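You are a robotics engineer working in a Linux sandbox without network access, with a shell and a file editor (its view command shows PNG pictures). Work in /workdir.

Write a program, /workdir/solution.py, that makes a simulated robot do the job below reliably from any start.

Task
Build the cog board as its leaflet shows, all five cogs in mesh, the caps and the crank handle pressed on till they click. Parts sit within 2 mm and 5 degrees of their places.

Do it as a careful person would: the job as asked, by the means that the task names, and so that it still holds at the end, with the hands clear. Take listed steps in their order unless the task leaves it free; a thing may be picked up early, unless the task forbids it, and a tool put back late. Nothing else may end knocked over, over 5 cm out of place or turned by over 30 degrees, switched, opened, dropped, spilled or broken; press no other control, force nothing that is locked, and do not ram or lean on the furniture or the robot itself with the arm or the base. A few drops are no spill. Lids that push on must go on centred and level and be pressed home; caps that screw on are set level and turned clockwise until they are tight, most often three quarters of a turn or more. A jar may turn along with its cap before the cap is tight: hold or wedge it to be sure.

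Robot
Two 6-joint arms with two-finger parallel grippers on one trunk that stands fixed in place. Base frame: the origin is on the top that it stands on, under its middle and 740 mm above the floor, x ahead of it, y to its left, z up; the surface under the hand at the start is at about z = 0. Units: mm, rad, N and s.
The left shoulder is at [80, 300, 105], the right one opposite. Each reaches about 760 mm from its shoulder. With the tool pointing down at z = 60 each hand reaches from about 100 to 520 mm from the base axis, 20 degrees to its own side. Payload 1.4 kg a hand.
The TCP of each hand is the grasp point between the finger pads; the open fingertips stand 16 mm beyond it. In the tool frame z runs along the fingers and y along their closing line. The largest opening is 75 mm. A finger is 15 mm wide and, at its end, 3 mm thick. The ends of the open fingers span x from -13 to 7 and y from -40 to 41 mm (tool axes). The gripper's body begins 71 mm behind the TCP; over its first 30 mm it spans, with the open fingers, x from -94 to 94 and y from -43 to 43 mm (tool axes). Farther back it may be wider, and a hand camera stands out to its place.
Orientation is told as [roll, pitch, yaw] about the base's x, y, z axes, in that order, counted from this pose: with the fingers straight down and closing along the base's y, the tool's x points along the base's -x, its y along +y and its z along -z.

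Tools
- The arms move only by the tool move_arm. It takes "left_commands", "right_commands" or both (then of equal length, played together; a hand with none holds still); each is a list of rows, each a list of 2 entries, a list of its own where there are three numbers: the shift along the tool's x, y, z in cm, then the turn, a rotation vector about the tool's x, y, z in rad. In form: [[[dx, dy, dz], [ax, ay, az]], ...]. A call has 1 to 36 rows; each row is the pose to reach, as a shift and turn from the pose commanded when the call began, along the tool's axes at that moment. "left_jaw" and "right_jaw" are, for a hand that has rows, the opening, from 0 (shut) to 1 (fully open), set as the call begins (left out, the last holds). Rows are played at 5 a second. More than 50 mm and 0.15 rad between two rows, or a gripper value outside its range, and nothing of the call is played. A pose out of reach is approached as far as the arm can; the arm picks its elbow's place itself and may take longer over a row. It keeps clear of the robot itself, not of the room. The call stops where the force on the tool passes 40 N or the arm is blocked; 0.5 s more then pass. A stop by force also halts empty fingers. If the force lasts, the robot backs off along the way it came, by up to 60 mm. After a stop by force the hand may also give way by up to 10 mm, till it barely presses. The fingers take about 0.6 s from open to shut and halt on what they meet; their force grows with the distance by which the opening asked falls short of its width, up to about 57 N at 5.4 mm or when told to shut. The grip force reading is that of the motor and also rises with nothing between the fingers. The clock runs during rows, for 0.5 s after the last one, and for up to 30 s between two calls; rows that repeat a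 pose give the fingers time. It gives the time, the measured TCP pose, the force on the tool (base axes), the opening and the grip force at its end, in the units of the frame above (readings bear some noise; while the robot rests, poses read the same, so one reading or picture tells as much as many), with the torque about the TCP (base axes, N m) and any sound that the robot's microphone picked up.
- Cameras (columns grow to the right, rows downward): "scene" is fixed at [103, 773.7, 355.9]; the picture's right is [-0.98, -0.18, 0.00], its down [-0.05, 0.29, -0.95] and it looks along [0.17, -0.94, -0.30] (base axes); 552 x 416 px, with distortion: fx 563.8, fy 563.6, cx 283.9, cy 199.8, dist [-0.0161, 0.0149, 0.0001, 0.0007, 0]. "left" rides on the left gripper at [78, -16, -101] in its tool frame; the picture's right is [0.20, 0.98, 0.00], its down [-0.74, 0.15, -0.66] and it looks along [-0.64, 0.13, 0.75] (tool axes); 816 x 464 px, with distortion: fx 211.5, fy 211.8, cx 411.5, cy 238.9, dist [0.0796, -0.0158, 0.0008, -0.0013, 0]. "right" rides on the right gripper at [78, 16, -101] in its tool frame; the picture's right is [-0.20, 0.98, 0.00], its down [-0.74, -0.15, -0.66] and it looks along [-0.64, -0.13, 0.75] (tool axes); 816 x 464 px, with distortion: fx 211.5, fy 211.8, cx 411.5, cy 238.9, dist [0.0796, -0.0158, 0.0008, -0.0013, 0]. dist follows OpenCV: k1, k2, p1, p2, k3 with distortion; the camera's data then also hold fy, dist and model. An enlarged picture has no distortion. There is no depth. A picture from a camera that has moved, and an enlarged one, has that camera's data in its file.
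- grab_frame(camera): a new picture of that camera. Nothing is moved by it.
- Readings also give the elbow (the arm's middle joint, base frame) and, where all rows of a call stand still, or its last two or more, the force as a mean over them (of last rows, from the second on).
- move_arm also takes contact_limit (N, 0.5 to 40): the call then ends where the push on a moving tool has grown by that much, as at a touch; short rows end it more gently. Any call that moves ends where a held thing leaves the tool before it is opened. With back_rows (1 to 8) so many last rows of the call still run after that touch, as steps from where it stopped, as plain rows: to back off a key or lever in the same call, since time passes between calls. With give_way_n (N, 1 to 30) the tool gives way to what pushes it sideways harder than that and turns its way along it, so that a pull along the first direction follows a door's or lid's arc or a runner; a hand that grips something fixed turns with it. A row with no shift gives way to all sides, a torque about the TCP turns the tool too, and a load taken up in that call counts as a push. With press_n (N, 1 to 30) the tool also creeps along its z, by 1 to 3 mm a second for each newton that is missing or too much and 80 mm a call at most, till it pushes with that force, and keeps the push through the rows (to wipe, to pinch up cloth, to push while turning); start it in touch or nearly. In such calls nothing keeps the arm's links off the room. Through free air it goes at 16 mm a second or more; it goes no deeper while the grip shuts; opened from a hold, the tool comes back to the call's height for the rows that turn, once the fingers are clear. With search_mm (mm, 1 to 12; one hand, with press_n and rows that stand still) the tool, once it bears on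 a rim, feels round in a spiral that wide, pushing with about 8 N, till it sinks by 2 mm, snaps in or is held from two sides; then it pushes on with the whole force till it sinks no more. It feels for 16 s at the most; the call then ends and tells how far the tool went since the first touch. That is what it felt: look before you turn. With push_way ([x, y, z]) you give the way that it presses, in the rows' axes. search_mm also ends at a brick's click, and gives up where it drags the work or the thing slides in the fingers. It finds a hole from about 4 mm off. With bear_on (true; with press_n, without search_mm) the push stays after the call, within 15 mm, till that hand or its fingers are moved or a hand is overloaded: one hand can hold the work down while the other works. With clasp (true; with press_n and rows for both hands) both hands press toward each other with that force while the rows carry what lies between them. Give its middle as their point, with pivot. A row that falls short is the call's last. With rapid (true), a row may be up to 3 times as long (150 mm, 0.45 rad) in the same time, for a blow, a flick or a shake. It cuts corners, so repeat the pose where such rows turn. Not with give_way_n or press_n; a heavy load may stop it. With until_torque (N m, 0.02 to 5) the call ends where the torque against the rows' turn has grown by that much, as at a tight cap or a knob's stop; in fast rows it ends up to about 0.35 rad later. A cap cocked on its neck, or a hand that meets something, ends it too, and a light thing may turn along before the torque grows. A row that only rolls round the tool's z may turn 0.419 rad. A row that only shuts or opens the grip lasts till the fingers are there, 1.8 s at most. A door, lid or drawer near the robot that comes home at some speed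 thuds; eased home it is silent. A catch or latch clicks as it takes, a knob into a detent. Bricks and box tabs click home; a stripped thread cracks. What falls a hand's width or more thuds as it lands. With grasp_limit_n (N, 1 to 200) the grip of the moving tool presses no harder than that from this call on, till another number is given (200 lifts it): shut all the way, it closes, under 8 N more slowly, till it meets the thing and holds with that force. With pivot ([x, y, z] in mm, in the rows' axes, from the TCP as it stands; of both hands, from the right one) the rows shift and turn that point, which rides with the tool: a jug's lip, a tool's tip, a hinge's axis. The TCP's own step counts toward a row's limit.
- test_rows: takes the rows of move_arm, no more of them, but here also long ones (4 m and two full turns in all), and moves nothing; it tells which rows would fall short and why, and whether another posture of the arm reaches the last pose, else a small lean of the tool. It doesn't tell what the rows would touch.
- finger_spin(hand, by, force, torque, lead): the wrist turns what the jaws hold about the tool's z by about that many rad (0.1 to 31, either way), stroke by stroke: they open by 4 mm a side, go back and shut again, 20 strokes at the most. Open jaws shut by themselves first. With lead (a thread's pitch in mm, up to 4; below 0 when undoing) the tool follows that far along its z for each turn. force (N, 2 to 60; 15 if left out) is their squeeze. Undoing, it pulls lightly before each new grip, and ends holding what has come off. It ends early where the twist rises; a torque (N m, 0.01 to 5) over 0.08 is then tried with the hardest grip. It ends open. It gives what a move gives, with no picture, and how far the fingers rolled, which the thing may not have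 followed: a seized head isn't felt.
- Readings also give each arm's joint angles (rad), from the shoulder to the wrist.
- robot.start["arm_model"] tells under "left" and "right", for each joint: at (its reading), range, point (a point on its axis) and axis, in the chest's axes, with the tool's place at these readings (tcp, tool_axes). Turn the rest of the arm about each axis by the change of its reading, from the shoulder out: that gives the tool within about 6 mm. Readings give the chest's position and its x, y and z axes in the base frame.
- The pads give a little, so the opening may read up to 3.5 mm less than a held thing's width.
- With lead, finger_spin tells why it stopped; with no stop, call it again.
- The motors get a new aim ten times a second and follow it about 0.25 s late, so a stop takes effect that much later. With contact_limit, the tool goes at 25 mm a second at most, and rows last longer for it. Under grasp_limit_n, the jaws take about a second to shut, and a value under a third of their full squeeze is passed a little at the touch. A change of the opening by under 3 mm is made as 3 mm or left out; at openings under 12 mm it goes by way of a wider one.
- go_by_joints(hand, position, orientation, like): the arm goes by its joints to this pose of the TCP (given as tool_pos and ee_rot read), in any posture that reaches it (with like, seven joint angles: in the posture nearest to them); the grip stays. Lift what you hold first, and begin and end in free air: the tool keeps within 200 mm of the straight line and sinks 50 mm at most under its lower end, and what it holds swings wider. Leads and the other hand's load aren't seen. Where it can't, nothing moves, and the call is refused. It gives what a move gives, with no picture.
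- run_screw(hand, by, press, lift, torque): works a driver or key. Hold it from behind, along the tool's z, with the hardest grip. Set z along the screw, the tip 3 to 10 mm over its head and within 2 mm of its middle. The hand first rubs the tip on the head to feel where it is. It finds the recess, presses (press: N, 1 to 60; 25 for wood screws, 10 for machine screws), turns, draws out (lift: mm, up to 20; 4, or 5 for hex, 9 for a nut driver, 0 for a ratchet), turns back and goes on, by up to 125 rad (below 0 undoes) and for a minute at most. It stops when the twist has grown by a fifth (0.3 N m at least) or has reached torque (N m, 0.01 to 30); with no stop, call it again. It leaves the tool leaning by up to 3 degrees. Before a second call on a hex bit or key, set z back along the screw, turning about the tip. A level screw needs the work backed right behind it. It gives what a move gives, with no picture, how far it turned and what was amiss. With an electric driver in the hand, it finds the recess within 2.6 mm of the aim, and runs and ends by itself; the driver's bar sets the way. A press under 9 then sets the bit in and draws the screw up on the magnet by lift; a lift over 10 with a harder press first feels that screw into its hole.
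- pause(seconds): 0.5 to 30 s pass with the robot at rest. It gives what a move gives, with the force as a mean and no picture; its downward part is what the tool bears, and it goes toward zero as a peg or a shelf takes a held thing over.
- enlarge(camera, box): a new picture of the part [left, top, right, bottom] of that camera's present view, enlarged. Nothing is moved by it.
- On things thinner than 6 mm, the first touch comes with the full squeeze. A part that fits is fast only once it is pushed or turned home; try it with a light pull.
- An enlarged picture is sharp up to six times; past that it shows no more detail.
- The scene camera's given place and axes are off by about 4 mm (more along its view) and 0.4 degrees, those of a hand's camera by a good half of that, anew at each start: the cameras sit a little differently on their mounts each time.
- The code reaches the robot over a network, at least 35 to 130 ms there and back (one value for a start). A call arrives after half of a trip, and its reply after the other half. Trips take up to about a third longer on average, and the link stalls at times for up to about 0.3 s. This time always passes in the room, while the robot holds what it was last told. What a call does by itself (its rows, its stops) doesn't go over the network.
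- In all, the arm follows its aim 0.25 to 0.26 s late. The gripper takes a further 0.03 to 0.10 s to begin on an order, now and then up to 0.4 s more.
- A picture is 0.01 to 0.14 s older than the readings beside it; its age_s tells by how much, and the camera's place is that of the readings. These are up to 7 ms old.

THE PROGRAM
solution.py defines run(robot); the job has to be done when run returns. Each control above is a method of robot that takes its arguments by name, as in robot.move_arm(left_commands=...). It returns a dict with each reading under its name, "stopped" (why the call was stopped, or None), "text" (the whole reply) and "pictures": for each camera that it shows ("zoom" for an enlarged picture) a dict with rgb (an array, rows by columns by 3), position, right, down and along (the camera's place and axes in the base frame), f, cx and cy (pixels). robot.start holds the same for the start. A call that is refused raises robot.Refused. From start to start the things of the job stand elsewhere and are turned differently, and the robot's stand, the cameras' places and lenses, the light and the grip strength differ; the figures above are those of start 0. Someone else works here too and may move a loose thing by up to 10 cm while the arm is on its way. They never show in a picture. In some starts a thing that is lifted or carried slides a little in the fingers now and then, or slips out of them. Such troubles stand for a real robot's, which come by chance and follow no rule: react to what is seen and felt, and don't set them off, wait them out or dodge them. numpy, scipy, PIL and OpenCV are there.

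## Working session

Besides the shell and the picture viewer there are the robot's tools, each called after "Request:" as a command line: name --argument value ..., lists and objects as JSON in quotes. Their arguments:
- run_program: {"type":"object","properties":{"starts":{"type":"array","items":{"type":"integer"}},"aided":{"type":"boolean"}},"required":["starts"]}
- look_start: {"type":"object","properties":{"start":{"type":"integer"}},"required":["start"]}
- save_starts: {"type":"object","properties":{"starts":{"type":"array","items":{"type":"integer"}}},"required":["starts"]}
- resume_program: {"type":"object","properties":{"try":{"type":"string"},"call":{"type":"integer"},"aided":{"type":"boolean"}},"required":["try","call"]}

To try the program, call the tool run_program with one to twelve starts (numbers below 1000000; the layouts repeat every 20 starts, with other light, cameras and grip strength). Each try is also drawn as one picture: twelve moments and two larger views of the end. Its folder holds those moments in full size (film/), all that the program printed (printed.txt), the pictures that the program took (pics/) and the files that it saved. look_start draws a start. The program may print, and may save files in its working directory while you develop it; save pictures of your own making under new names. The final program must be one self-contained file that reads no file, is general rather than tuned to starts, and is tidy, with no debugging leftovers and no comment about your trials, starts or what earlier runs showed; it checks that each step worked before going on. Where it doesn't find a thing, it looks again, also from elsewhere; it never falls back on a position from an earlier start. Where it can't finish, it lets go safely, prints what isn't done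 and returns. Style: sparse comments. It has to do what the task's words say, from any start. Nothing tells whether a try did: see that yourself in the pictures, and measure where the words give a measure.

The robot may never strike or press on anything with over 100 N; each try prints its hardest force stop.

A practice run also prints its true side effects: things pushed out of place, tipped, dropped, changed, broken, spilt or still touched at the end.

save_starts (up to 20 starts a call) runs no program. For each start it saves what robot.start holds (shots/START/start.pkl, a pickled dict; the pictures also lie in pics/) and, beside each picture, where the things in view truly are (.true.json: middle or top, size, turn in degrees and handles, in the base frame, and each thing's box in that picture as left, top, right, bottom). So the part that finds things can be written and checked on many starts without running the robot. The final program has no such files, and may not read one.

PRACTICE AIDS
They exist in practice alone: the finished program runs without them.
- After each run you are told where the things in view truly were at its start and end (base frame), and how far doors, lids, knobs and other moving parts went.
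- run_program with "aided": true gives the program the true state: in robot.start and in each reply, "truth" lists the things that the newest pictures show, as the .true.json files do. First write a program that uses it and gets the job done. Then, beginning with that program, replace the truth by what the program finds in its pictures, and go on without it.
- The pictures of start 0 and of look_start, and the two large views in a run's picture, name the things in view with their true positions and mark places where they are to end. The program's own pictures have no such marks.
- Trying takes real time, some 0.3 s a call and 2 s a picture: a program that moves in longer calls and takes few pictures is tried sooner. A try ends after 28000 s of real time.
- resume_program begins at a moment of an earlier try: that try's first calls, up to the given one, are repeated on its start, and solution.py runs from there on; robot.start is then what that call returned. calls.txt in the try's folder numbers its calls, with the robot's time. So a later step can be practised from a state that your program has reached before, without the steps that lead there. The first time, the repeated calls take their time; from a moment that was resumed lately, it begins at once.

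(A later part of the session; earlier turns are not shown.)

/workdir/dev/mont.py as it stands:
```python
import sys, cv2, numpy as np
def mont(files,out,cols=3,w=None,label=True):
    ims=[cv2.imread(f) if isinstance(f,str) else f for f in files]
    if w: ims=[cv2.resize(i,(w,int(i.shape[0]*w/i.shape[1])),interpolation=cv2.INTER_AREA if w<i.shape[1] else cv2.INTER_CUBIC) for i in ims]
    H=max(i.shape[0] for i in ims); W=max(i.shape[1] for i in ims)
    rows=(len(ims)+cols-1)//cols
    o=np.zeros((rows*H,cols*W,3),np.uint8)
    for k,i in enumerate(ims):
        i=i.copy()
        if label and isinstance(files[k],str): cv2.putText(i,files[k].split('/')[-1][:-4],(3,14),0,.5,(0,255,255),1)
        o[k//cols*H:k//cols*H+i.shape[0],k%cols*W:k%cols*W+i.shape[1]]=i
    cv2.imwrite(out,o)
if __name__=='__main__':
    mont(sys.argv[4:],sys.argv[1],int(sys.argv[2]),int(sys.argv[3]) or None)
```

View /workdir/dev/m.png

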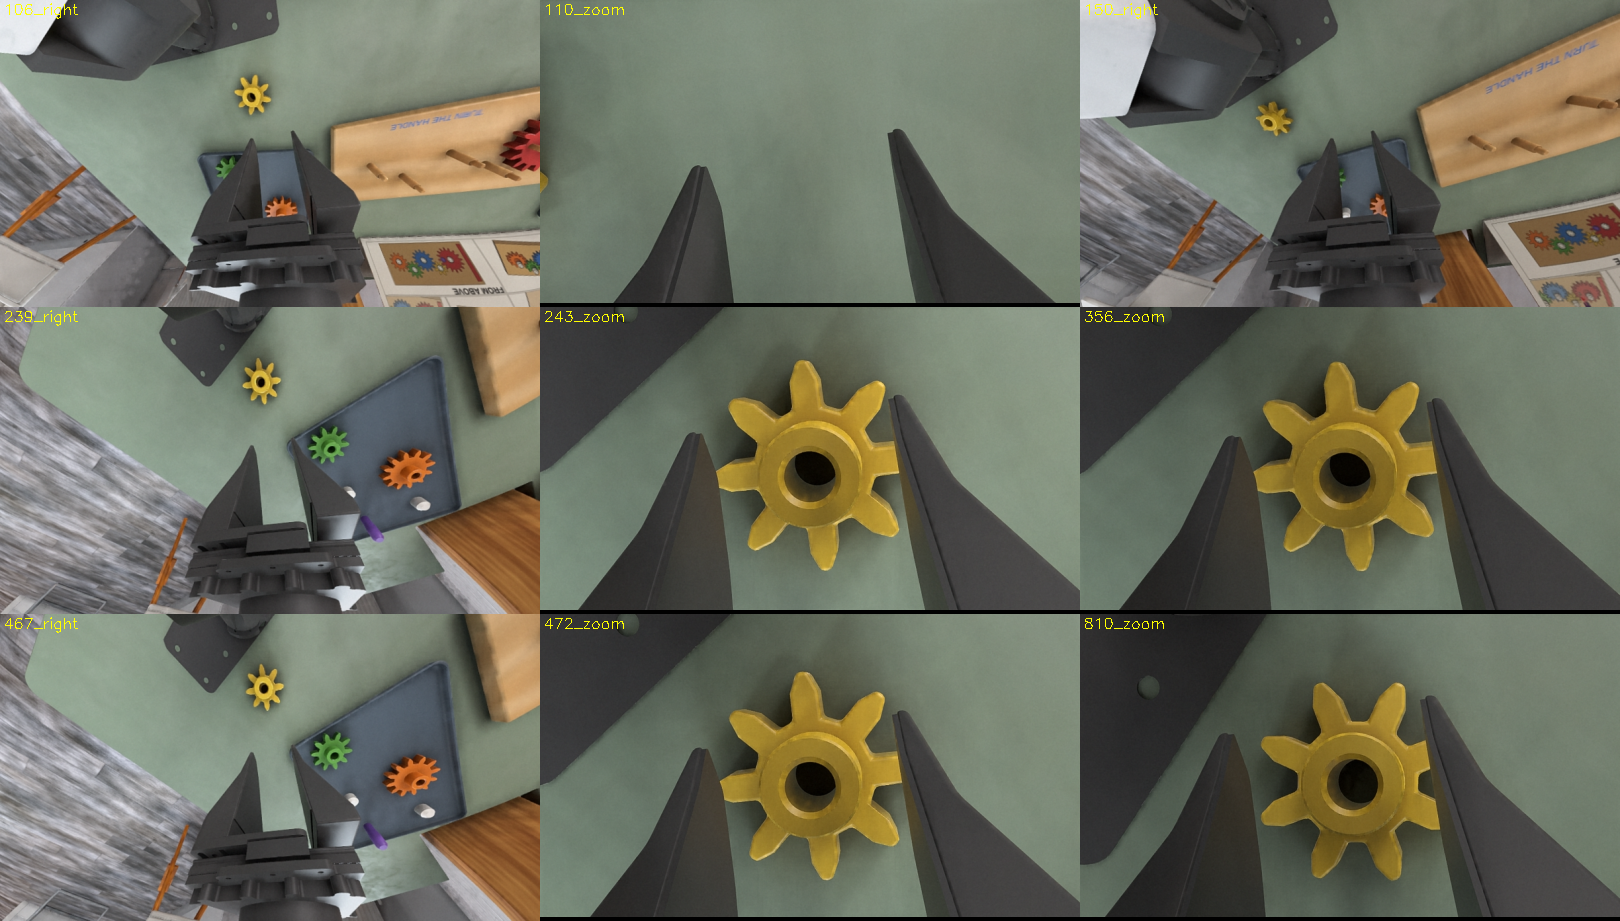

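Request:
run_program --starts '[7457]'

```text
start 7457: the program ran to its end; ended at 425 s after 367 calls; force stops 0; side effects: none; picture: runs/041_start7457/film.png
truly, at the start (base frame, mm): cog board middle [290.0, 20.0, 29.0], turned -90.0 degrees; red cog middle [275.0, 300.0, 17.0], turned 142.0 degrees; blue cog middle [405.0, 295.0, 17.0], turned 68.0 degrees; green cog middle [265.0, -318.0, 17.0], turned -16.0 degrees; orange cog middle [378.0, -250.0, 17.0], turned -14.0 degrees; white peg cap middle [250.0, 387.0, 13.0], turned -90.0 degrees; white peg cap middle [310.0, 387.0, 13.0], turned -90.0 degrees; white peg cap middle [370.0, 387.0, 13.0], turned -90.0 degrees; white peg cap middle [366.0, -339.0, 13.0], turned -98.0 degrees; white peg cap middle [461.0, -256.0, 13.0], turned -98.0 degrees; purple crank handle middle [449.0, -346.0, 27.0], turned -98.0 degrees; small cog tray middle [368.0, -289.0, 6.0], turned -98.0 degrees; big cog tray middle [340.0, 325.0, 6.0], turned -90.0 degrees; cog board leaflet middle [608.0, 125.0, 133.0], turned -91.0 degrees
truly, at the end (base frame, mm): cog board middle [290.0, 20.0, 29.0], turned -90.0 degrees; red cog middle [281.0, 110.0, 34.0], turned -89.0 degrees; yellow cog middle [309.0, 57.0, 34.0], turned -119.0 degrees; blue cog middle [281.0, 9.0, 34.0], turned 21.0 degrees; green cog middle [314.0, -43.0, 34.0], turned 108.0 degrees; orange cog middle [286.0, -92.0, 34.0], turned 4.0 degrees; white peg cap middle [281.0, 111.0, 57.0], turned -159.0 degrees; white peg cap middle [310.0, 57.0, 57.0], turned -146.0 degrees; white peg cap middle [282.0, 9.0, 57.0], turned -160.0 degrees; white peg cap middle [286.0, -92.0, 57.0], turned -60.0 degrees; white peg cap middle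 [314.0, -43.0, 57.0], turned -50.0 degrees; purple crank handle middle [281.0, 84.0, 56.0], turned -22.0 degrees; big cog tray middle [340.0, 325.0, 6.0], turned -90.0 degrees; small cog tray middle [368.0, -289.0, 6.0], turned -98.0 degrees
The cog board is built.
calls 367 cpu 18
```

```bash
cd /workdir; cp dev/final_040.py solution.py; md5sum solution.py; sed -n '/===== yellow/,/===== blue/p' runs/041_start7457/log.txt | cut -c1-220 | head -60
```

```text
36f8a103a840606fe17d87fd0662523a  solution.py
[70 95s] ===== yellow cog
[87 95s] route yellow cog 5.1 right 0 -0.20 [ 150.98 -246.64    2.3 ]
[91 102s] measure yellow cog 0.98 [443] [ 151.49 -247.56    1.34] lean 0.0 [0.04 0.15 0.31]
[94 104s] measure yellow cog 0.98 [428] [ 153.72 -246.83    0.84] lean 0.2 [0.03 0.06 0.21]
[96 107s] grip yellow cog 19.40 [-5.17  0.21 29.81]
[99 112s] load yellow cog 0.97 [215] surprise 0.8 [-0.59 -0.04  0.41  0.16 -0.12 -0.71] [0.05 0.07 0.27]
[99 112s] board right True [484  77 103] [485  78 111] doubt 2.5 surprise 2.1 [0.03 0.06 0.06]
[99 112s] measure red cog 0.95 [444] [280.74 110.82  21.03] lean 0.1 [0.06 0.11 0.21]
[99 112s] pin 0 1.0 [-0.5 -0.5  1. ]
[99 112s] seat red cog [-0.26 -0.26  0.02] lean 0.2 turn 0.0
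[99 112s] miss [ 0.97 -1.92 22.42]
[102 114s] load yellow cog 0.97 [246] surprise 0.4 [ 0.06  0.01 -0.06  0.12  0.15  0.07] [0.05 0.07 0.24]
[102 114s] board right True [465  69  89] [466  70  94] doubt 1.2 surprise 2.1 [0.03 0.06 0.06]
[102 114s] measure red cog 0.97 [471] [280.91 110.88  20.98] lean 0.2 [0.07 0.09 0.18]
[102 114s] pin 0 1.0 [-0.5  -0.33  1.  ]
[102 114s] seat red cog [-0.2  -0.28 -0.03] lean 0.2 turn 0.0
[102 114s] miss [-2.14 -0.92 -2.16]
[108 119s] settled [19.28 36.99 67.76] peg [19.43 37.  ]
[109 121s] dipped 6.6 [-1.4 -0.5  0.9]
[110 122s] dipped -8.5 [-2.6 -0.7 -0.1]
[110 122s] engaged [18.62 35.59 51.77]
[111 124s] lower 42.8 0.00 [19.72 36.75 43.09] lean 0.2 [ 2.8  1.6 -0.3]
[112 125s] lower 34.1 0.00 [20.15 37.   35.1 ] lean 0.3 [0.4 0.3 0. ]
[113 126s] lower 26.1 0.00 [20.73 37.36 25.88] lean 0.6 [0.2 0.2 1.3]
[114 128s] lower 18.5 0.00 [20.83 37.36 21.14] lean 0.7 [-0.4  0.3  0.9]
[119 132s] board right True [338  71 126] [339  72 135] doubt 1.9 surprise 0.7 [0.03 0.06 0.08]
[119 132s] measure yellow cog 0.89 [345] [309.31  57.06  20.35] lean 0.3 [0.05 0.11 0.39]
[119 132s] seat yellow cog [-0.04 -0.5  -0.65] lean 0.3 turn 0.1
[119 132s] ===== blue cog
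```

```bash
cd /workdir && md5sum solution.py dev/final_040.py && wc -l solution.py && ls && ls -d */ | head -30 && ls tries 2>/dev/null | tail -30
```

```text
36f8a103a840606fe17d87fd0662523a  solution.py
36f8a103a840606fe17d87fd0662523a  dev/final_040.py
1836 solution.py
__pycache__
dev
pics
runs
shots
solution.py
src
start0
__pycache__/
dev/
pics/
runs/
shots/
src/
start0/
```

```bash
cd /workdir && ls runs | tail -30; for d in runs/*7163 runs/*7310 runs/*7331 runs/*7394; do echo $d; ls $d; ls $d/film | head -20; ls $d/pics | grep -v json | tail -8; cat $d/printed.txt | tail -20; done
```

```text
036_start406
036_start408
036_start419
036_start63
037_start122
037_start123
037_start128
037_start423
037_start430
038_start7100
038_start7121
038_start7142
038_start7163
038_start7184
038_start7205
038_start7226
039_start7247
039_start7268
039_start7289
039_start7310
039_start7331
039_start7352
039_start7373
040_start7394
040_start7415
040_start7436
040_start7457
040_start7478
040_start7499
041_start7457
runs/038_start7163
calls.txt
film
film.png
pics
printed.txt
solution.py
00_0s.png
01_26s.png
02_51s.png
03_75s.png
04_100s.png
05_128s.png
06_161s.png
07_203s.png
08_259s.png
09_322s.png
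10_398s.png
11_482s.png
362_zoom.png
370_left.png
371_zoom.png
373_zoom.png
378_left.png
379_zoom.png
381_left.png
382_zoom.png
the blue cog is not between the fingers
The cog board is built.
runs/039_start7310
calls.txt
film
film.png
pics
printed.txt
solution.py
00_0s.png
01_25s.png
02_54s.png
03_80s.png
04_102s.png
05_129s.png
06_166s.png
07_207s.png
08_257s.png
09_320s.png
10_396s.png
11_465s.png
381_zoom.png
395_right.png
396_zoom.png
398_zoom.png
403_right.png
404_zoom.png
407_right.png
408_zoom.png
The cog board is built.
runs/039_start7331
calls.txt
film
film.png
pics
printed.txt
solution.py
00_0s.png
01_26s.png
02_55s.png
03_79s.png
04_109s.png
05_137s.png
06_162s.png
07_202s.png
08_254s.png
09_317s.png
10_395s.png
11_468s.png
405_zoom.png
418_right.png
419_zoom.png
421_zoom.png
428_right.png
429_zoom.png
431_right.png
432_zoom.png
The cog board is built.
runs/040_start7394
calls.txt
film
film.png
pics
printed.txt
solution.py
00_0s.png
01_25s.png
02_45s.png
03_71s.png
04_95s.png
05_126s.png
06_154s.png
07_194s.png
08_243s.png
09_303s.png
10_357s.png
11_443s.png
368_zoom.png
391_right.png
392_zoom.png
394_zoom.png
399_right.png
400_zoom.png
402_right.png
403_zoom.png
The cog board is built.
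```

View /workdir/runs/038_start7163/film.png

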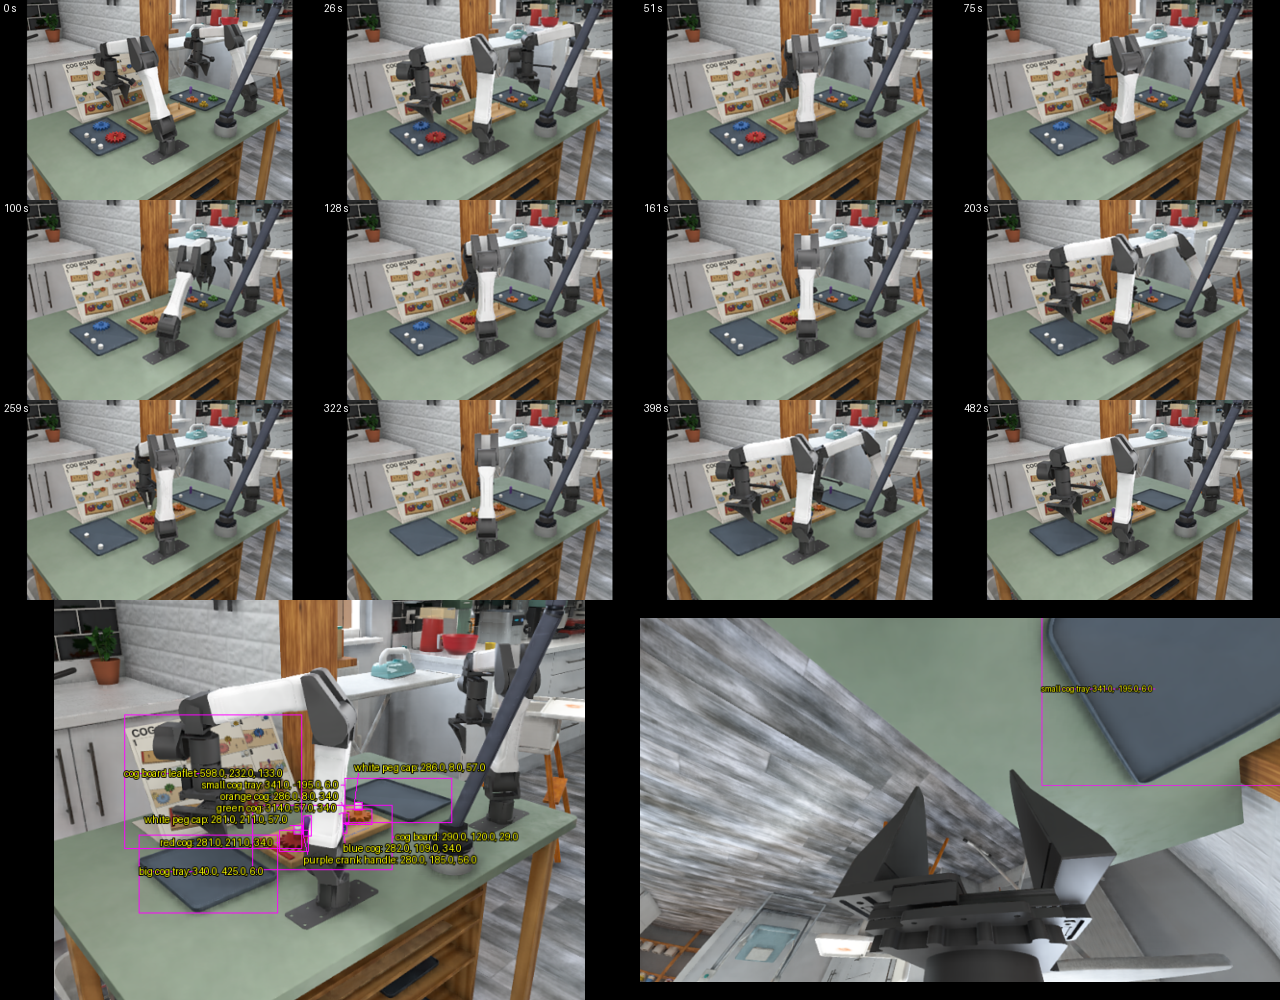

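```bash
cd /workdir && python3 dev/mont.py /tmp/hid.png 2 816 runs/038_start7163/pics/381_left.png runs/039_start7310/pics/407_right.png runs/039_start7331/pics/431_right.png runs/040_start7394/pics/402_right.png && python3 dev/mont.py /tmp/hid2.png 2 700 runs/038_start7163/pics/382_zoom.png runs/039_start7310/pics/408_zoom.png runs/039_start7331/pics/432_zoom.png runs/040_start7394/pics/403_zoom.png
```

```text
(no output)
```

View /tmp/hid.png

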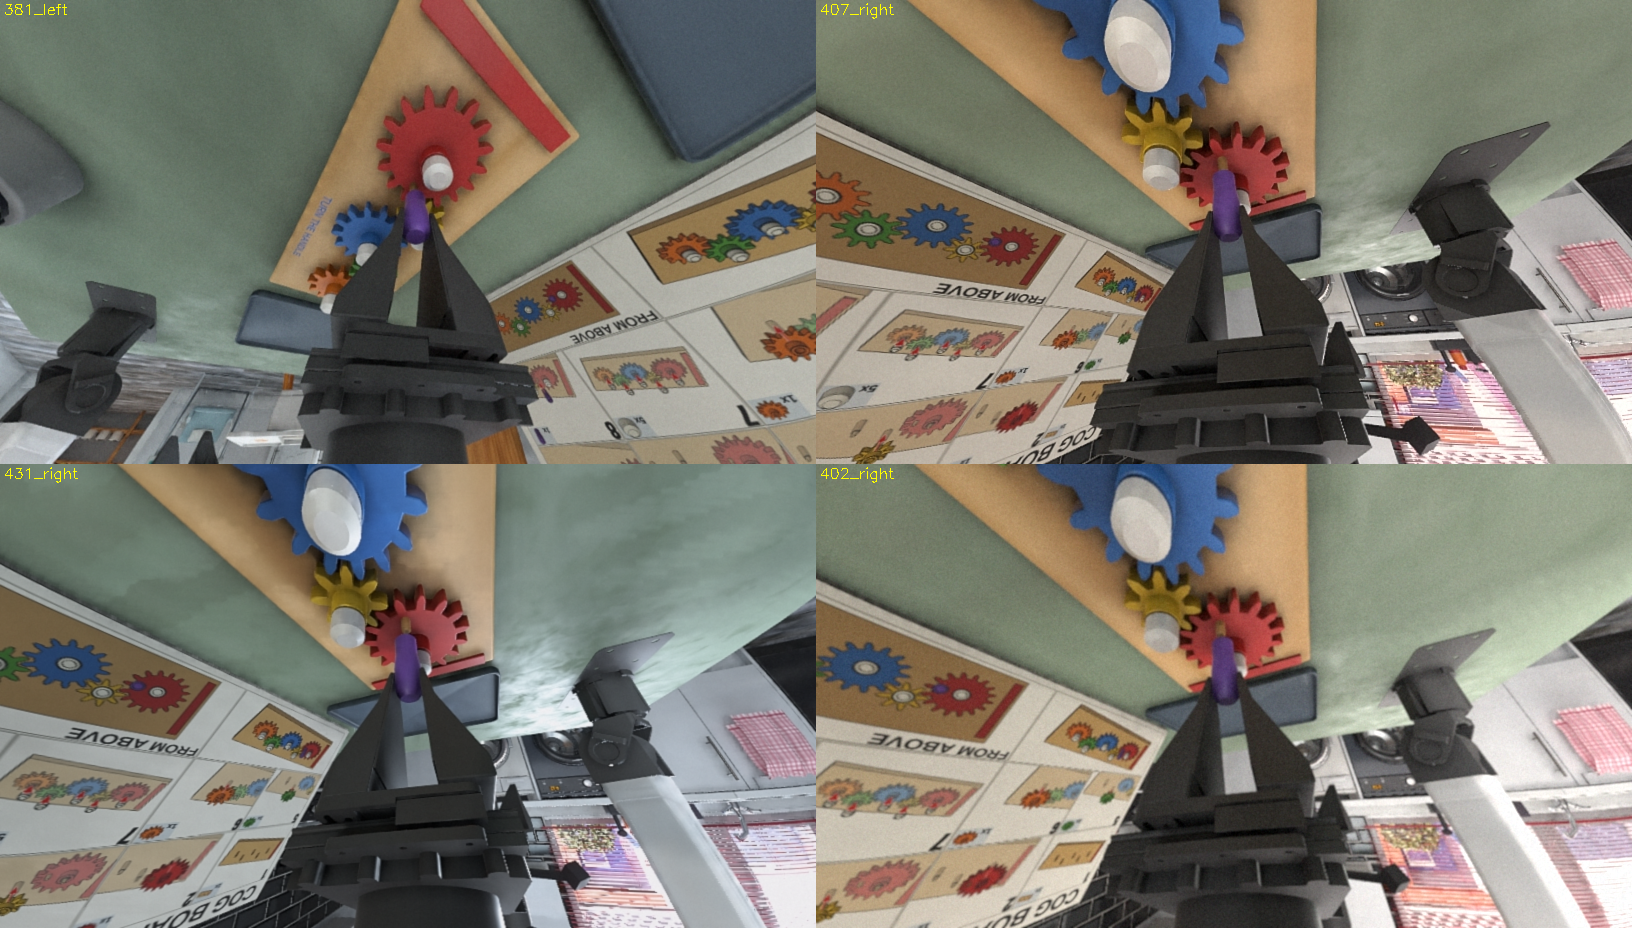

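```bash
cd /workdir && for r in 038_start7163 039_start7310 039_start7331 040_start7394; do f=$(ls runs/$r/pics/*.png | grep -v zoom | tail -12); python3 dev/mont.py /tmp/h_$r.png 3 600 $f; done; ls /tmp/h_*
```

```text
/tmp/h_038_start7163.png
/tmp/h_039_start7310.png
/tmp/h_039_start7331.png
/tmp/h_040_start7394.png
```

View /tmp/h_039_start7310.png

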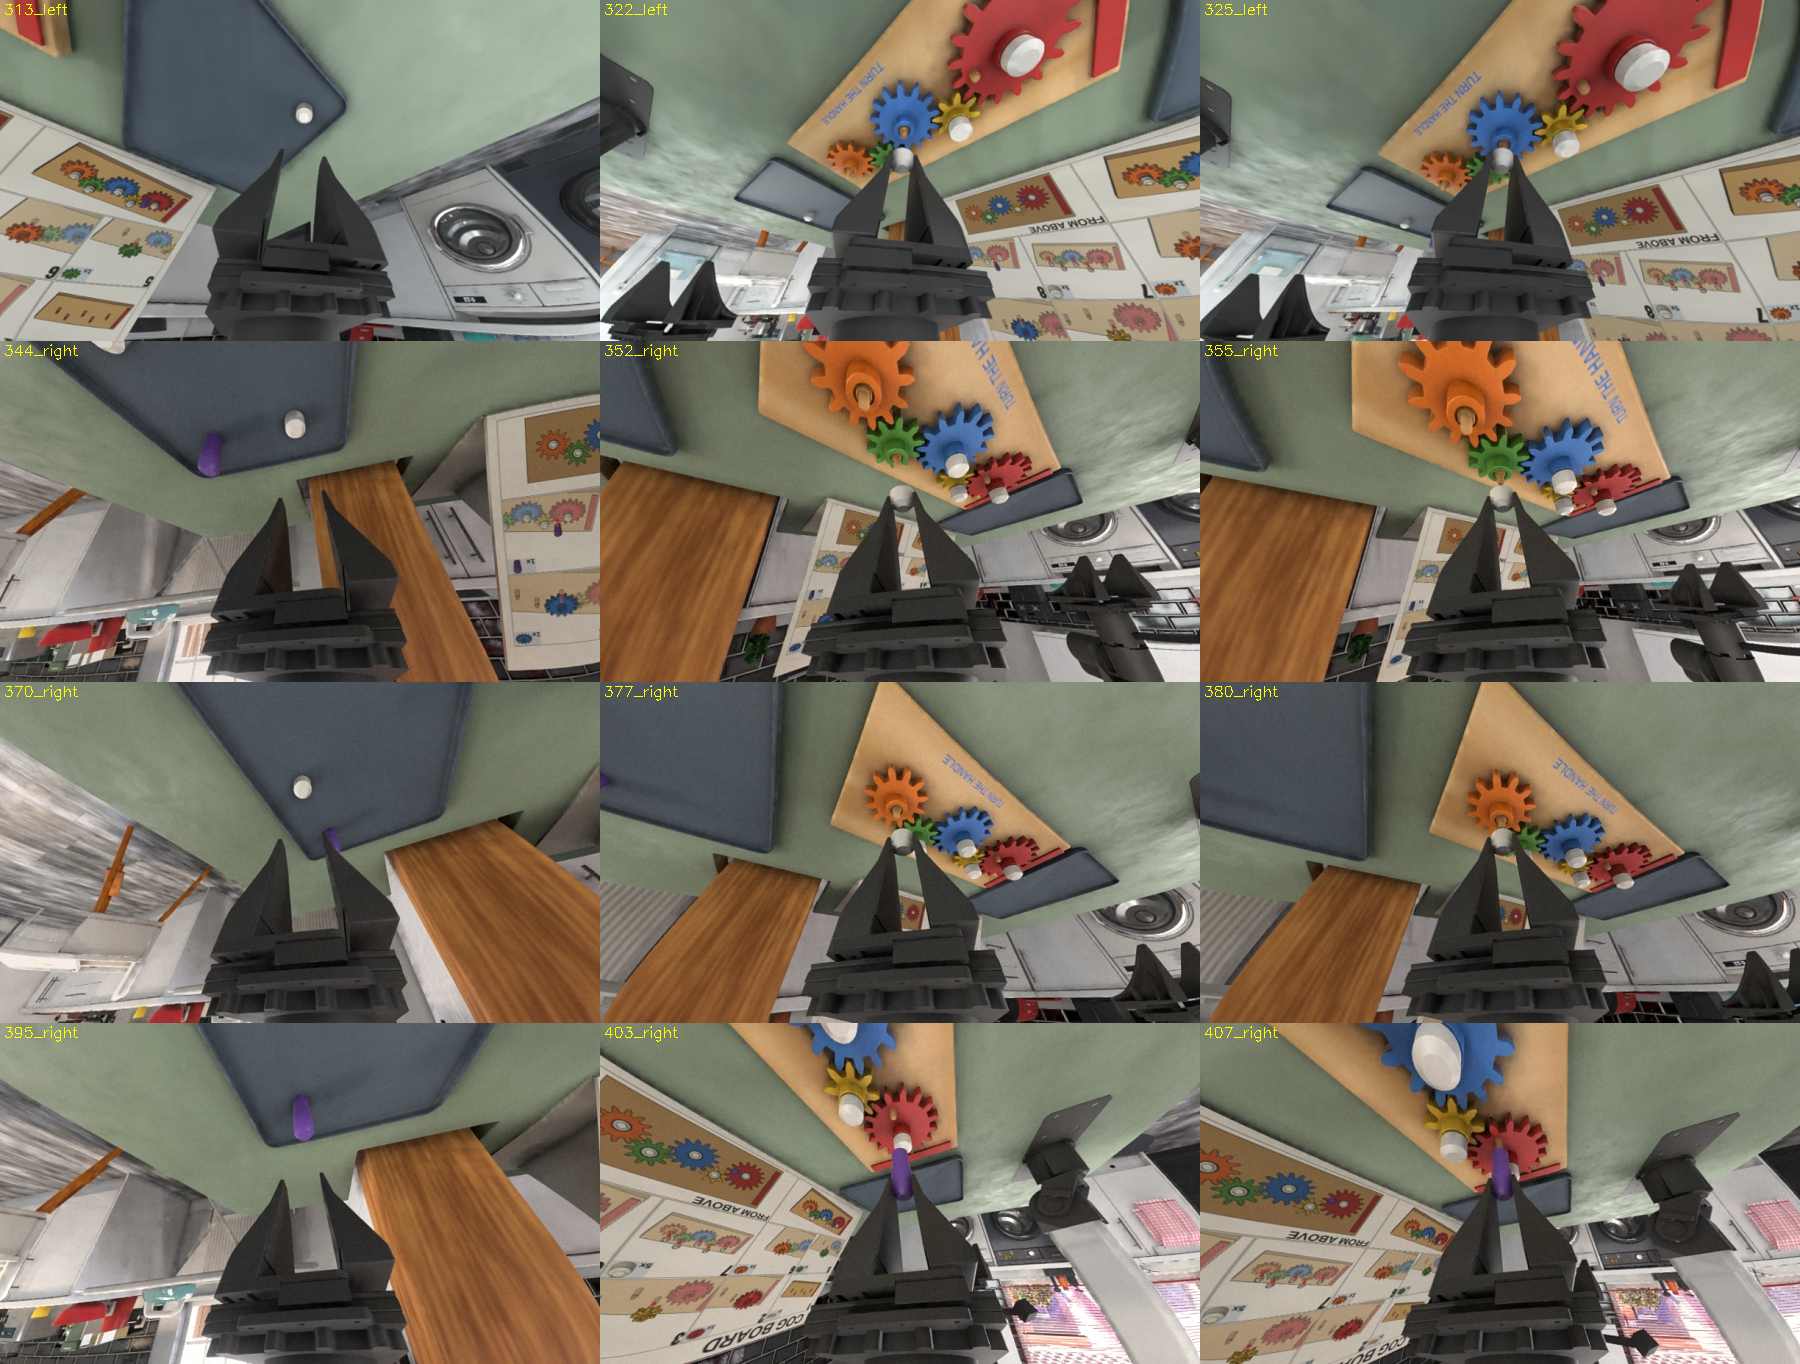

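```bash
cd /workdir && for r in 038_start7163 039_start7310 039_start7331 040_start7394; do echo $r; tail -4 runs/$r/calls.txt | cut -c1-260; done; tail -150 solution.py
```

```text
038_start7163
352 473.6 s move_arm
353 475.1 s move_arm
354 476.9 s move_arm
355 481.6 s move_arm
039_start7310
380 455.7 s move_arm
381 457.2 s move_arm
382 459.0 s move_arm
383 464.8 s move_arm
039_start7331
404 459.5 s move_arm
405 460.9 s move_arm
406 462.8 s move_arm
407 468.4 s move_arm
040_start7394
374 434.7 s move_arm
375 436.0 s move_arm
376 437.8 s move_arm
377 442.8 s move_arm
            return scene.place(seat) @ spin(turn, [0, 0, seat.depth + 1.2]) @ inv(arm.grasp)

        arm.snapped = arm.mate.snapped = False
        self.line_up(arm, seat, target, COG_TOLERANCE if kind.teeth else CAP_TOLERANCE)
        if kind.teeth:
            self.slide_down(arm, seat)
        else:
            self.slide(arm, seat.level + 1)
            self.press(arm, (6, 10))
            if not arm.snapped and arm.held[2, 3] > seat.level + 5:
                raise Setback("the %s missed its pin" % seat.name)
            self.press(arm, range(13, 32, 3))
        seat.pose = spin(heading(inv(scene.board) @ arm.held), scene.goal(seat)[:3, 3])
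        self.withdraw(arm)
        if kind.teeth:
            views = [scene.wide(arm), scene.zoom(arm, apply(scene.place(seat), [0, 0, 12]), kind.radius + 25)]
            seat.done = scene.see_board(arm, views) and scene.see_seat(arm, views, seat)
            if seat.done and seat.turn_cost > 10 and abs(wrap(heading(seat.pose) - heading(scene.goal(seat)))) > 0.07:
                seat.turn_cost *= 0.65
                scene.vacate(seat)

    def slide_down(self, arm, seat):
        """Lowers a cog along its peg; if its teeth keep landing on those of its neighbour, it is rocked."""
        seat.tries += 1
        rocks = [-0.26, 0.2, -0.14, 0.07] if seat.tries > 2 else []
        stalls = 0
        while arm.held[2, 3] > seat.level + 0.8:
            z = arm.held[2, 3]
            turn = rocks.pop() if stalls > 1 else 0.0
            self.slide(arm, max(z - 9, seat.level - 2.5), turn)
            stalls = stalls + 1 if z - arm.held[2, 3] < 0.7 else 0
            if stalls and z < seat.level + 5:
                return
            if stalls > 1 and not (rocks and z < seat.level + DISC + 5):
                self.draw_off(arm)
                raise Setback("the %s does not go down its peg" % seat.name)

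    def press(self, arm, forces):
        """Pushes harder and harder till a snap is heard."""
        for force in forces:
            if arm.snapped or not arm.synced:
                return
            try:
                arm.push(force)
            except Setback as trouble:
                print(trouble)

    def push_home(self, seat):
        """Presses a cap or the handle that is not yet home with the shut fingertips."""
        scene, kind = self.scene, seat.kind

        def tips(yaw, tilt):
            return tool_pose(apply(scene.place(seat), [0, 0, kind.height]), yaw, tilt) @ pose([0, 0, -TIP])

        seat.pushes += 1
        obstacles = self.obstacles(seat)
        cost, arm, yaw, tilt = min(
            ((self.strain(arm, kind, tips(yaw, tilt), scene.place(seat), obstacles, 25) + 3 * abs(tilt), arm, yaw, tilt)
             for arm in self.arms for yaw in YAWS for tilt in (0, 0.15, -0.2)), key=lambda option: option[0])
        if np.isinf(cost):
            raise Setback("the %s is out of reach" % seat.name)
        self.hover(arm, tips(yaw, tilt), 0)
        self.line_up(arm, seat, lambda: tips(yaw, tilt), [0.6, 0.6, 2, 0.02, 0.02, 0.1])
        self.press(arm, (5, 10, 15, 19, 23, 27, 30, 33, 36, 39, 42))
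        self.withdraw(arm)

    def inspect(self, seat):
        """Looks again at a cog that did not seem to sit right; if it does not, it is to be put on anew."""
        scene = self.scene
        for arm in sorted(self.arms, key=lambda arm: apart(scene.place(seat), pose(arm.base))):
            views = self.study_board(arm, scene.pegs[seat.peg, 1], 0)
            seat.done = bool(views) and scene.see_seat(arm, views, seat)
            if seat.done:
                return
        scene.vacate(seat)

    # the whole job

    def advance(self, seat):
        """Takes the next step toward having a seat filled."""
        arm = self.active()
        if seat.pose is not None:
            (self.inspect if seat.kind.teeth else self.push_home)(seat)
        elif arm.load is None:
            self.fetch(self.choose(seat), seat)
        elif arm.doubts > 1 or slant(arm.tool, arm.held) > MOST_SLANT or self.best_turn(arm, seat)[0] > 15:
            self.set_down(arm, seat)
            seat.turn_cost *= 0.65
        else:
            self.put_on(arm, seat)

    def finished(self, seat):
        """Whether there is no more to do at a seat; a cap or the handle is home once it was heard to snap."""
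        if seat.pose is not None and not seat.kind.teeth:
            seat.done = any(arm.snapped for arm in self.arms)
        return seat.done or seat.pushes >= 3

    def recover(self, arm):
        """Brings an arm back into free air and finds out whether it still holds its load."""
        if arm.load:
            arm.grip(0)
            if not arm.holds(arm.load):
                print("the %s has slipped out" % arm.load.name)
                arm.load = None
        if not arm.load:
            arm.grip(max(arm.width + 5, 34))
        arm.back_off()
        self.station(arm, np.clip(-arm.sign * np.degrees(arm.q[0]), -55, 70))

    def persist(self, step, done, setbacks):
        """Repeats a step till done() holds, or too much has gone wrong."""
        for _ in range(3 * setbacks):
            if done() or not setbacks:
                break
            try:
                for arm in self.arms:
                    if self.troubled and arm not in self.parked:
                        self.recover(arm)
                self.troubled = False
                step()
            except (Setback, self.robot.Refused, np.linalg.LinAlgError) as trouble:
                print(trouble)
                self.troubled, setbacks = True, setbacks - 1
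                self.tried, self.failed = [], self.failed + self.tried
        return done()

    def let_go(self):
        arm = self.active()
        if arm.load:
            self.set_down(arm)
        for arm in self.arms:
            self.park(arm)

    def stand_clear(self):
        return self.persist(self.let_go, lambda: len(self.parked) == 2, 4)

    def build(self):
        seats = self.scene.seats
        if self.persist(self.survey, lambda: self.far > 0, 3):
            for seat in seats:
                self.persist(lambda: self.advance(seat), lambda: self.finished(seat), 10)
                if not seat.done and (seat.kind.teeth or not self.stand_clear()):
                    break
        self.stand_clear()
        return [seat.name for seat in seats if not seat.done]


def run(robot):
    missing = Job(robot).build()
    print("Not done: " + ", ".join(missing) if missing else "The cog board is built.")
```

```bash
cd /workdir && grep -n "^def \|^class \|    def " solution.py | cut -c1-130
```

```text
15:def rot(v):
19:def pose(p=(0, 0, 0), R=None):
27:def spin(yaw, p=(0, 0, 0)):
31:def inv(T):
35:def apply(T, X):
39:def nudge(T, d):
43:def between(A, B):
49:def raised(T, h):
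53:def apart(A, B):
57:def bearing(v):
61:def heading(T):
65:def lean(T):
69:def wrap(a, period=2 * PI):
73:def slant(tool, part):
78:def squared(grasp):
87:def tool_pose(p, yaw, tilt=0.0):
101:def forward(base, q, frames=False):
111:def jacobian(base, q):
118:def inverse(base, T):
139:def ring(r, z, centre=(0, 0), n=36):
144:def lathe(profile, centre=(0, 0), n=36):
148:def slab(half_x, half_y, z0, z1, fillet, y=0.0):
165:def gear(teeth):
175:def hull(points):
180:class Mesh:
183:    def __init__(self, *solids):
207:    def mask(self, view, T):
219:    def outline(self, view, T):
242:class Kind:
245:    def __init__(self, name, colour, mesh, bulk, width, tips, teeth=0):
258:    def stands(self, T):
262:    def at_rest(self, T):
266:def cog(colour, teeth, pin=False):
272:def fingers(width):
285:def hand_hulls(width):
321:def pick(image, u):
326:def white_balance(picture):
333:def camera_pose(picture):
338:class View:
341:    def __init__(self, picture, gain):
359:    def pixels(self, X):
362:    def ray(self, u):
365:    def inside(self, u, margin):
368:    def mask(self, colour):
385:    def slope(self, blur=0):
391:    def edges(self, u, n, reach, colour, lenient=False):
396:        def across(image):
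416:def hidden(X, blockers, margin):
431:class Fit:
434:    def __init__(self, views, layers, prior, covariance, blockers, reaches, margin=1.0):
459:    def match(self, views, layers, blockers, reach, margin):
482:def spread(T, sigma):
488:def hand_mask(view, tool, width):
493:def guess_board(view, camera, covered):
519:def find_pegs(shots):
553:def overlap(a, b):
557:def centroid(mask):
562:def lay_on(view, camera, u, height):
568:def find_parts(view, camera, covered, kind, ground, attitudes):
599:def turn_to_pin(view, T, known=False):
627:class Setback(Exception):
631:class Arm:
634:    def __init__(self, robot, side):
652:    def read(self, reply):
663:    def arrive(self, reading, rough):
670:    def model(self, q, error=None):
680:    def joints(self):
684:    def tool(self):
688:    def held(self):
692:    def camera(self):
695:    def solve(self, T):
703:    def sync(self):
711:    def rows(self, poses):
715:    def play(self, aims, jaw=None):
733:    def back_off(self):
739:    def can_reach(self, T, spare):
750:    def ahead(self, way):
753:    def follow(self, path, jaw=None, free=True):
772:    def path(self, q0, q1, step):
787:    def above(self, q, height):
803:    def climb(self, q, height):
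806:    def goal(self, T):
812:    def line(self, T):
815:    def creep(self, T):
819:    def travel(self, T, height, jaw=None):
829:    def grip(self, width):
832:    def holds(self, kind):
835:    def settle(self, goal, point, tolerance, later=()):
866:    def dip(self, goal):
875:    def push(self, force):
883:class Tracker:
886:    def __init__(self, arms):
894:    def anchor(self, arm):
902:    def loosen_board(self, shift, turn):
905:    def reset_board(self, T):
910:    def arm_moved(self, arm):
920:    def predict(self, arm, joints):
922:        def seen(d):
931:    def update(self, arm, joints, H, covariance, fit):
944:class Thing:
947:    def __init__(self, kind, T, score):
951:    def belief(self):
956:class Seat:
962:    def __init__(self, kind, peg, level, entry):
973:class Scene:
976:    def __init__(self, robot, arms):
986:    def board(self):
989:    def filled(self):
992:    def vacate(self, seat):
997:    def ground(self, p):
1001:    def goal(self, seat):
1012:    def place(self, seat):
1017:    def wide(self, arm):
1020:    def zoom(self, arm, centre, radius):
1032:    def take(self, arm, picture):
1037:    def blockers(self, arm, board=None, but=None):
1049:    def covered(self, arm, view):
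1055:    def calibrate(self, arm, view):
1066:    def fit_board(self, arm, views):
1078:    def see_board(self, arm, views):
1105:    def refine_pegs(self, views, board, blockers):
1119:    def measure_pegs(self, shots):
1131:    def find(self, view, camera, covered, kind, attitudes=None):
1139:    def spot_things(self, arm, joints, view, covered):
1151:    def wanted(self, kind):
1154:    def best(self, kind, least=0.72):
1159:    def measure(self, arm, views, kind, T, sigma, reaches, but=None):
1165:    def see_thing(self, arm, thing):
1184:    def study_thing(self, arm, view, kind, near):
1186:        def guesses(attitudes, within):
1201:    def see_load(self, arm, views):
1218:    def see_seat(self, arm, views, seat):
1251:def stance(kind, part, yaw, tilt):
1258:def graspable(kind, T, part):
1263:def hand_points(width):
1274:class Job:
1275:    def __init__(self, robot):
1287:    def use(self, arm):
1293:    def station(self, arm, swing, turn=0):
1299:    def park(self, arm):
1304:    def height(self, arm):
1308:    def hover(self, arm, T, jaw=None, over=None):
1316:    def overview(self, arm, swing, turn=0):
1326:    def look_round(self, found, stations, near=-1.0):
1334:    def face(self, arm, point, turn=0.0):
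1341:    def study_board(self, arm, y, turn):
1351:    def survey(self):
1380:    def choose(self, seat):
1394:    def active(self):
1399:    def obstacles(self, but=None):
1408:    def overreach(self, arm, kind, T):
1418:    def strain(self, arm, kind, T, part, obstacles, lift):
1450:    def grips(self, arm, kind, part, tilt, obstacles, lift, shift=0.0):
1458:    def routes(self, thing, seat=None):
1473:    def first_route(self, thing, routes, goal=None):
1483:    def easiest(self, arm, options, lift):
1492:    def best_turn(self, arm, seat):
1498:    def best_rest(self, arm, p, seat):
1511:    def free_spot(self, arm, seat):
1541:    def fetch(self, thing, seat):
1571:    def take(self, arm, thing, yaw, tilt):
1594:    def slide(self, arm, level, turn=0.0):
1598:    def draw_off(self, arm):
1618:    def withdraw(self, arm, room=10):
1628:    def set_down(self, arm, seat=None):
1643:    def sight(self, arm, seat):
1657:    def line_up(self, arm, seat, target, tolerance):
1680:    def put_on(self, arm, seat):
1684:        def target():
1708:    def slide_down(self, arm, seat):
1724:    def press(self, arm, forces):
1734:    def push_home(self, seat):
1738:        def tips(yaw, tilt):
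1753:    def inspect(self, seat):
1765:    def advance(self, seat):
1778:    def finished(self, seat):
1784:    def recover(self, arm):
1796:    def persist(self, step, done, setbacks):
1813:    def let_go(self):
1820:    def stand_clear(self):
1823:    def build(self):
1834:def run(robot):
```

```bash
cd /workdir && cat > dev/inspect_end.py <<'EOF'
def run(robot):
    for hand, p, back in (("left", [330, 130, 220], [330, 330, 220]), ("right", [330, -130, 220], [330, -330, 220])):
        for q in (back, p):
            robot.go_by_joints(hand=hand, position=q, orientation=[0, 0, 0])
        reply = robot.grab_frame(camera=hand)
        for thing in reply.get("truth", []):
            s = str(thing)
            if "cap" in s or "handle" in s.split(",")[0]:
                print(hand, s[:130])
        robot.go_by_joints(hand=hand, position=back, orientation=[0, 0, 0])
EOF
cp dev/inspect_end.py solution.py
```

```text
(no output)
```

Request:
resume_program --try "039_start7310" --call 383 --aided true

```text
start 7310: the program crashed; ended at 465 s after 1 calls; force stops 0; side effects: none; picture: runs/042_start7310/film.png
truly, at the start (base frame, mm): cog board middle [290.0, 20.0, 29.0], turned -90.0 degrees; red cog middle [275.0, 300.0, 17.0], turned 142.0 degrees; yellow cog middle [138.0, -244.0, 13.0], turned 91.0 degrees; blue cog middle [405.0, 295.0, 17.0], turned 68.0 degrees; green cog middle [254.0, -288.0, 17.0], turned 85.0 degrees; orange cog middle [355.0, -265.0, 17.0], turned -6.0 degrees; white peg cap middle [250.0, 387.0, 13.0], turned -90.0 degrees; white peg cap middle [310.0, 387.0, 13.0], turned -90.0 degrees; white peg cap middle [370.0, 387.0, 13.0], turned -90.0 degrees; white peg cap middle [355.0, -355.0, 13.0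], turned -90.0 degrees; white peg cap middle [438.0, -260.0, 13.0], turned -90.0 degrees; purple crank handle middle [438.0, -350.0, 27.0], turned -90.0 degrees; small cog tray middle [350.0, -305.0, 6.0], turned -90.0 degrees; big cog tray middle [340.0, 325.0, 6.0], turned -90.0 degrees; cog board leaflet middle [588.0, 153.0, 133.0], turned -91.0 degrees
truly, at the end (base frame, mm): cog board middle [290.0, 20.0, 29.0], turned -90.0 degrees; red cog middle [281.0, 111.0, 34.0], turned -91.0 degrees; yellow cog middle [309.0, 57.0, 34.0], turned 151.0 degrees; blue cog middle [281.0, 9.0, 34.0], turned 21.0 degrees; green cog middle [314.0, -43.0, 34.0], turned -151.0 degrees; white peg cap middle [310.0, 57.0, 57.0], turned -151.0 degrees; white peg cap middle [281.0, 111.0, 57.0], turned -148.0 degrees; purple crank handle middle [280.0, 84.0, 56.0], turned -11.0 degrees; big cog tray middle [340.0, 325.0, 6.0], turned -90.0 degrees; small cog tray middle [350.0, -305.0, 6.0], turned -90.0 degrees; cog board leaflet middle [588.0, 153.0, 133.0], turned -91.0 degrees
Traceback (most recent call last):
  File "solution.py", line 4, in run
    robot.go_by_joints(hand=hand, position=q, orientation=[0, 0, 0])
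    ~~~~~~~~~~~~~~~~~~^^^^^^^^^^^^^^^^^^^^^^^^^^^^^^^^^^^^^^^^^^^^^^
Refused: it found no way there; nothing moved
```

```bash
cd /workdir && sed -n 1274,1380p dev/final_040.py
```

```text
class Job:
    def __init__(self, robot):
        self.robot = robot
        self.arms = [Arm(robot, "left"), Arm(robot, "right")]
        self.arms[0].mate, self.arms[1].mate = self.arms[::-1]
        self.scene = Scene(robot, self.arms)
        self.hands = {kind: hand_points(kind.width) for kind in KINDS}
        self.parked = set()
        self.far = 0.0
        self.troubled, self.tried, self.failed, self.rests = False, [], [], []

    # moving about

    def use(self, arm):
        self.park(arm.mate)
        self.parked.discard(arm)
        if not arm.synced:
            arm.sync()

    def station(self, arm, swing, turn=0):
        """Goes to a high viewpoint near the arm's base, arm and hand turned so many degrees toward the middle."""
        swing, turn = -arm.sign * np.radians([swing, turn])
        p = np.r_[arm.base[:2] + 205 * np.array([np.cos(swing), np.sin(swing)]), 140]
        arm.travel(tool_pose(p, swing + turn), self.height(arm), None if arm.load else 75)

    def park(self, arm):
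        if arm not in self.parked:
            self.station(arm, -35)
            self.parked.add(arm)

    def height(self, arm):
        """Tool height at which the fingers and their load clear everything."""
        return CLEAR + (max(norm(arm.grasp[:3, 3]), TIP) if arm.load else TIP + 5)

    def hover(self, arm, T, jaw=None, over=None):
        """Goes to a safe height above the pose T, or above `over` in its stead."""
        self.use(arm)
        self.tried, height = [(arm, T)], self.height(arm)
        arm.travel(arm.model(arm.above(arm.goal(T if over is None else over), height)), height, jaw)

    # looking round

    def overview(self, arm, swing, turn=0):
        scene = self.scene
        self.use(arm)
        self.station(arm, swing, turn)
        view = scene.wide(arm)
        scene.see_board(arm, [view])
        scene.overviews = scene.overviews[-17:] + [(arm, arm.joints, view, scene.covered(arm, view))]
        if scene.pegs is not None:
            scene.spot_things(*scene.overviews[-1])

    def look_round(self, found, stations, near=-1.0):
        """Takes overviews, the arm nearer to y = near first, till found() holds."""
        for arm in sorted(self.arms, key=lambda arm: abs(arm.base[1] - near)):
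            for station in stations:
                if not found():
                    self.overview(arm, *station)
        return found()

    def face(self, arm, point, turn=0.0):
        """Goes to a middling height with the camera facing a point."""
        way = (point - arm.base) * [1, 1, 0]
        p = arm.base + way * np.clip(norm(way) - 10, 190, 390) / norm(way)
        self.use(arm)
        arm.travel(tool_pose([p[0], p[1], 125], bearing(way) + turn, 0.15), self.height(arm), 75)

    def study_board(self, arm, y, turn):
        """Looks at the board from over a point of its long axis; gives the views, if they show it."""
        scene = self.scene
        self.face(arm, apply(scene.board, [0, y, 0]), turn)
        wide = scene.wide(arm)
        if not scene.see_board(arm, [wide]):
            return []
        views = [wide, scene.zoom(arm, apply(scene.board, [0, y / 2, 30]), 95)]
        return views if scene.see_board(arm, views) else []

    def survey(self):
        scene, shots = self.scene, []
        for arm in self.arms:
            arm.sync()
            self.park(arm)
        for arm in self.arms:
            scene.calibrate(arm, scene.wide(arm))
            arm.grip(30)
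            scene.calibrate(arm, scene.zoom(arm, arm.tool[:3, 3], 32))
            for station in STATIONS:
                self.overview(arm, *station)
        if not self.look_round(lambda: scene.board is not None, MORE_STATIONS):
            raise Setback("the board was not found")
        for turn in (0.3, -0.3):
            for arm in self.arms[::-1]:
                for end in (arm.sign, -arm.sign):
                    for view in self.study_board(arm, -60 * end, turn * end)[1:]:
                        shots.append((view, inv(arm.camera) @ scene.board,
                                      scene.covered(arm, view), scene.blockers(arm)))
            if shots and scene.measure_pegs(shots):
                break
        else:
            raise Setback("the pegs were not found")
        for overview in scene.overviews:
            scene.spot_things(*overview)
        self.look_round(lambda: all(len(scene.best(kind)) == scene.wanted(kind) for kind in KINDS), MORE_STATIONS)
        depths = sorted(t.pose[0, 3] for kind in KINDS for t in scene.best(kind))
        self.far = max(depths[:-1] + [scene.board[0, 3]])

    def choose(self, seat):
```

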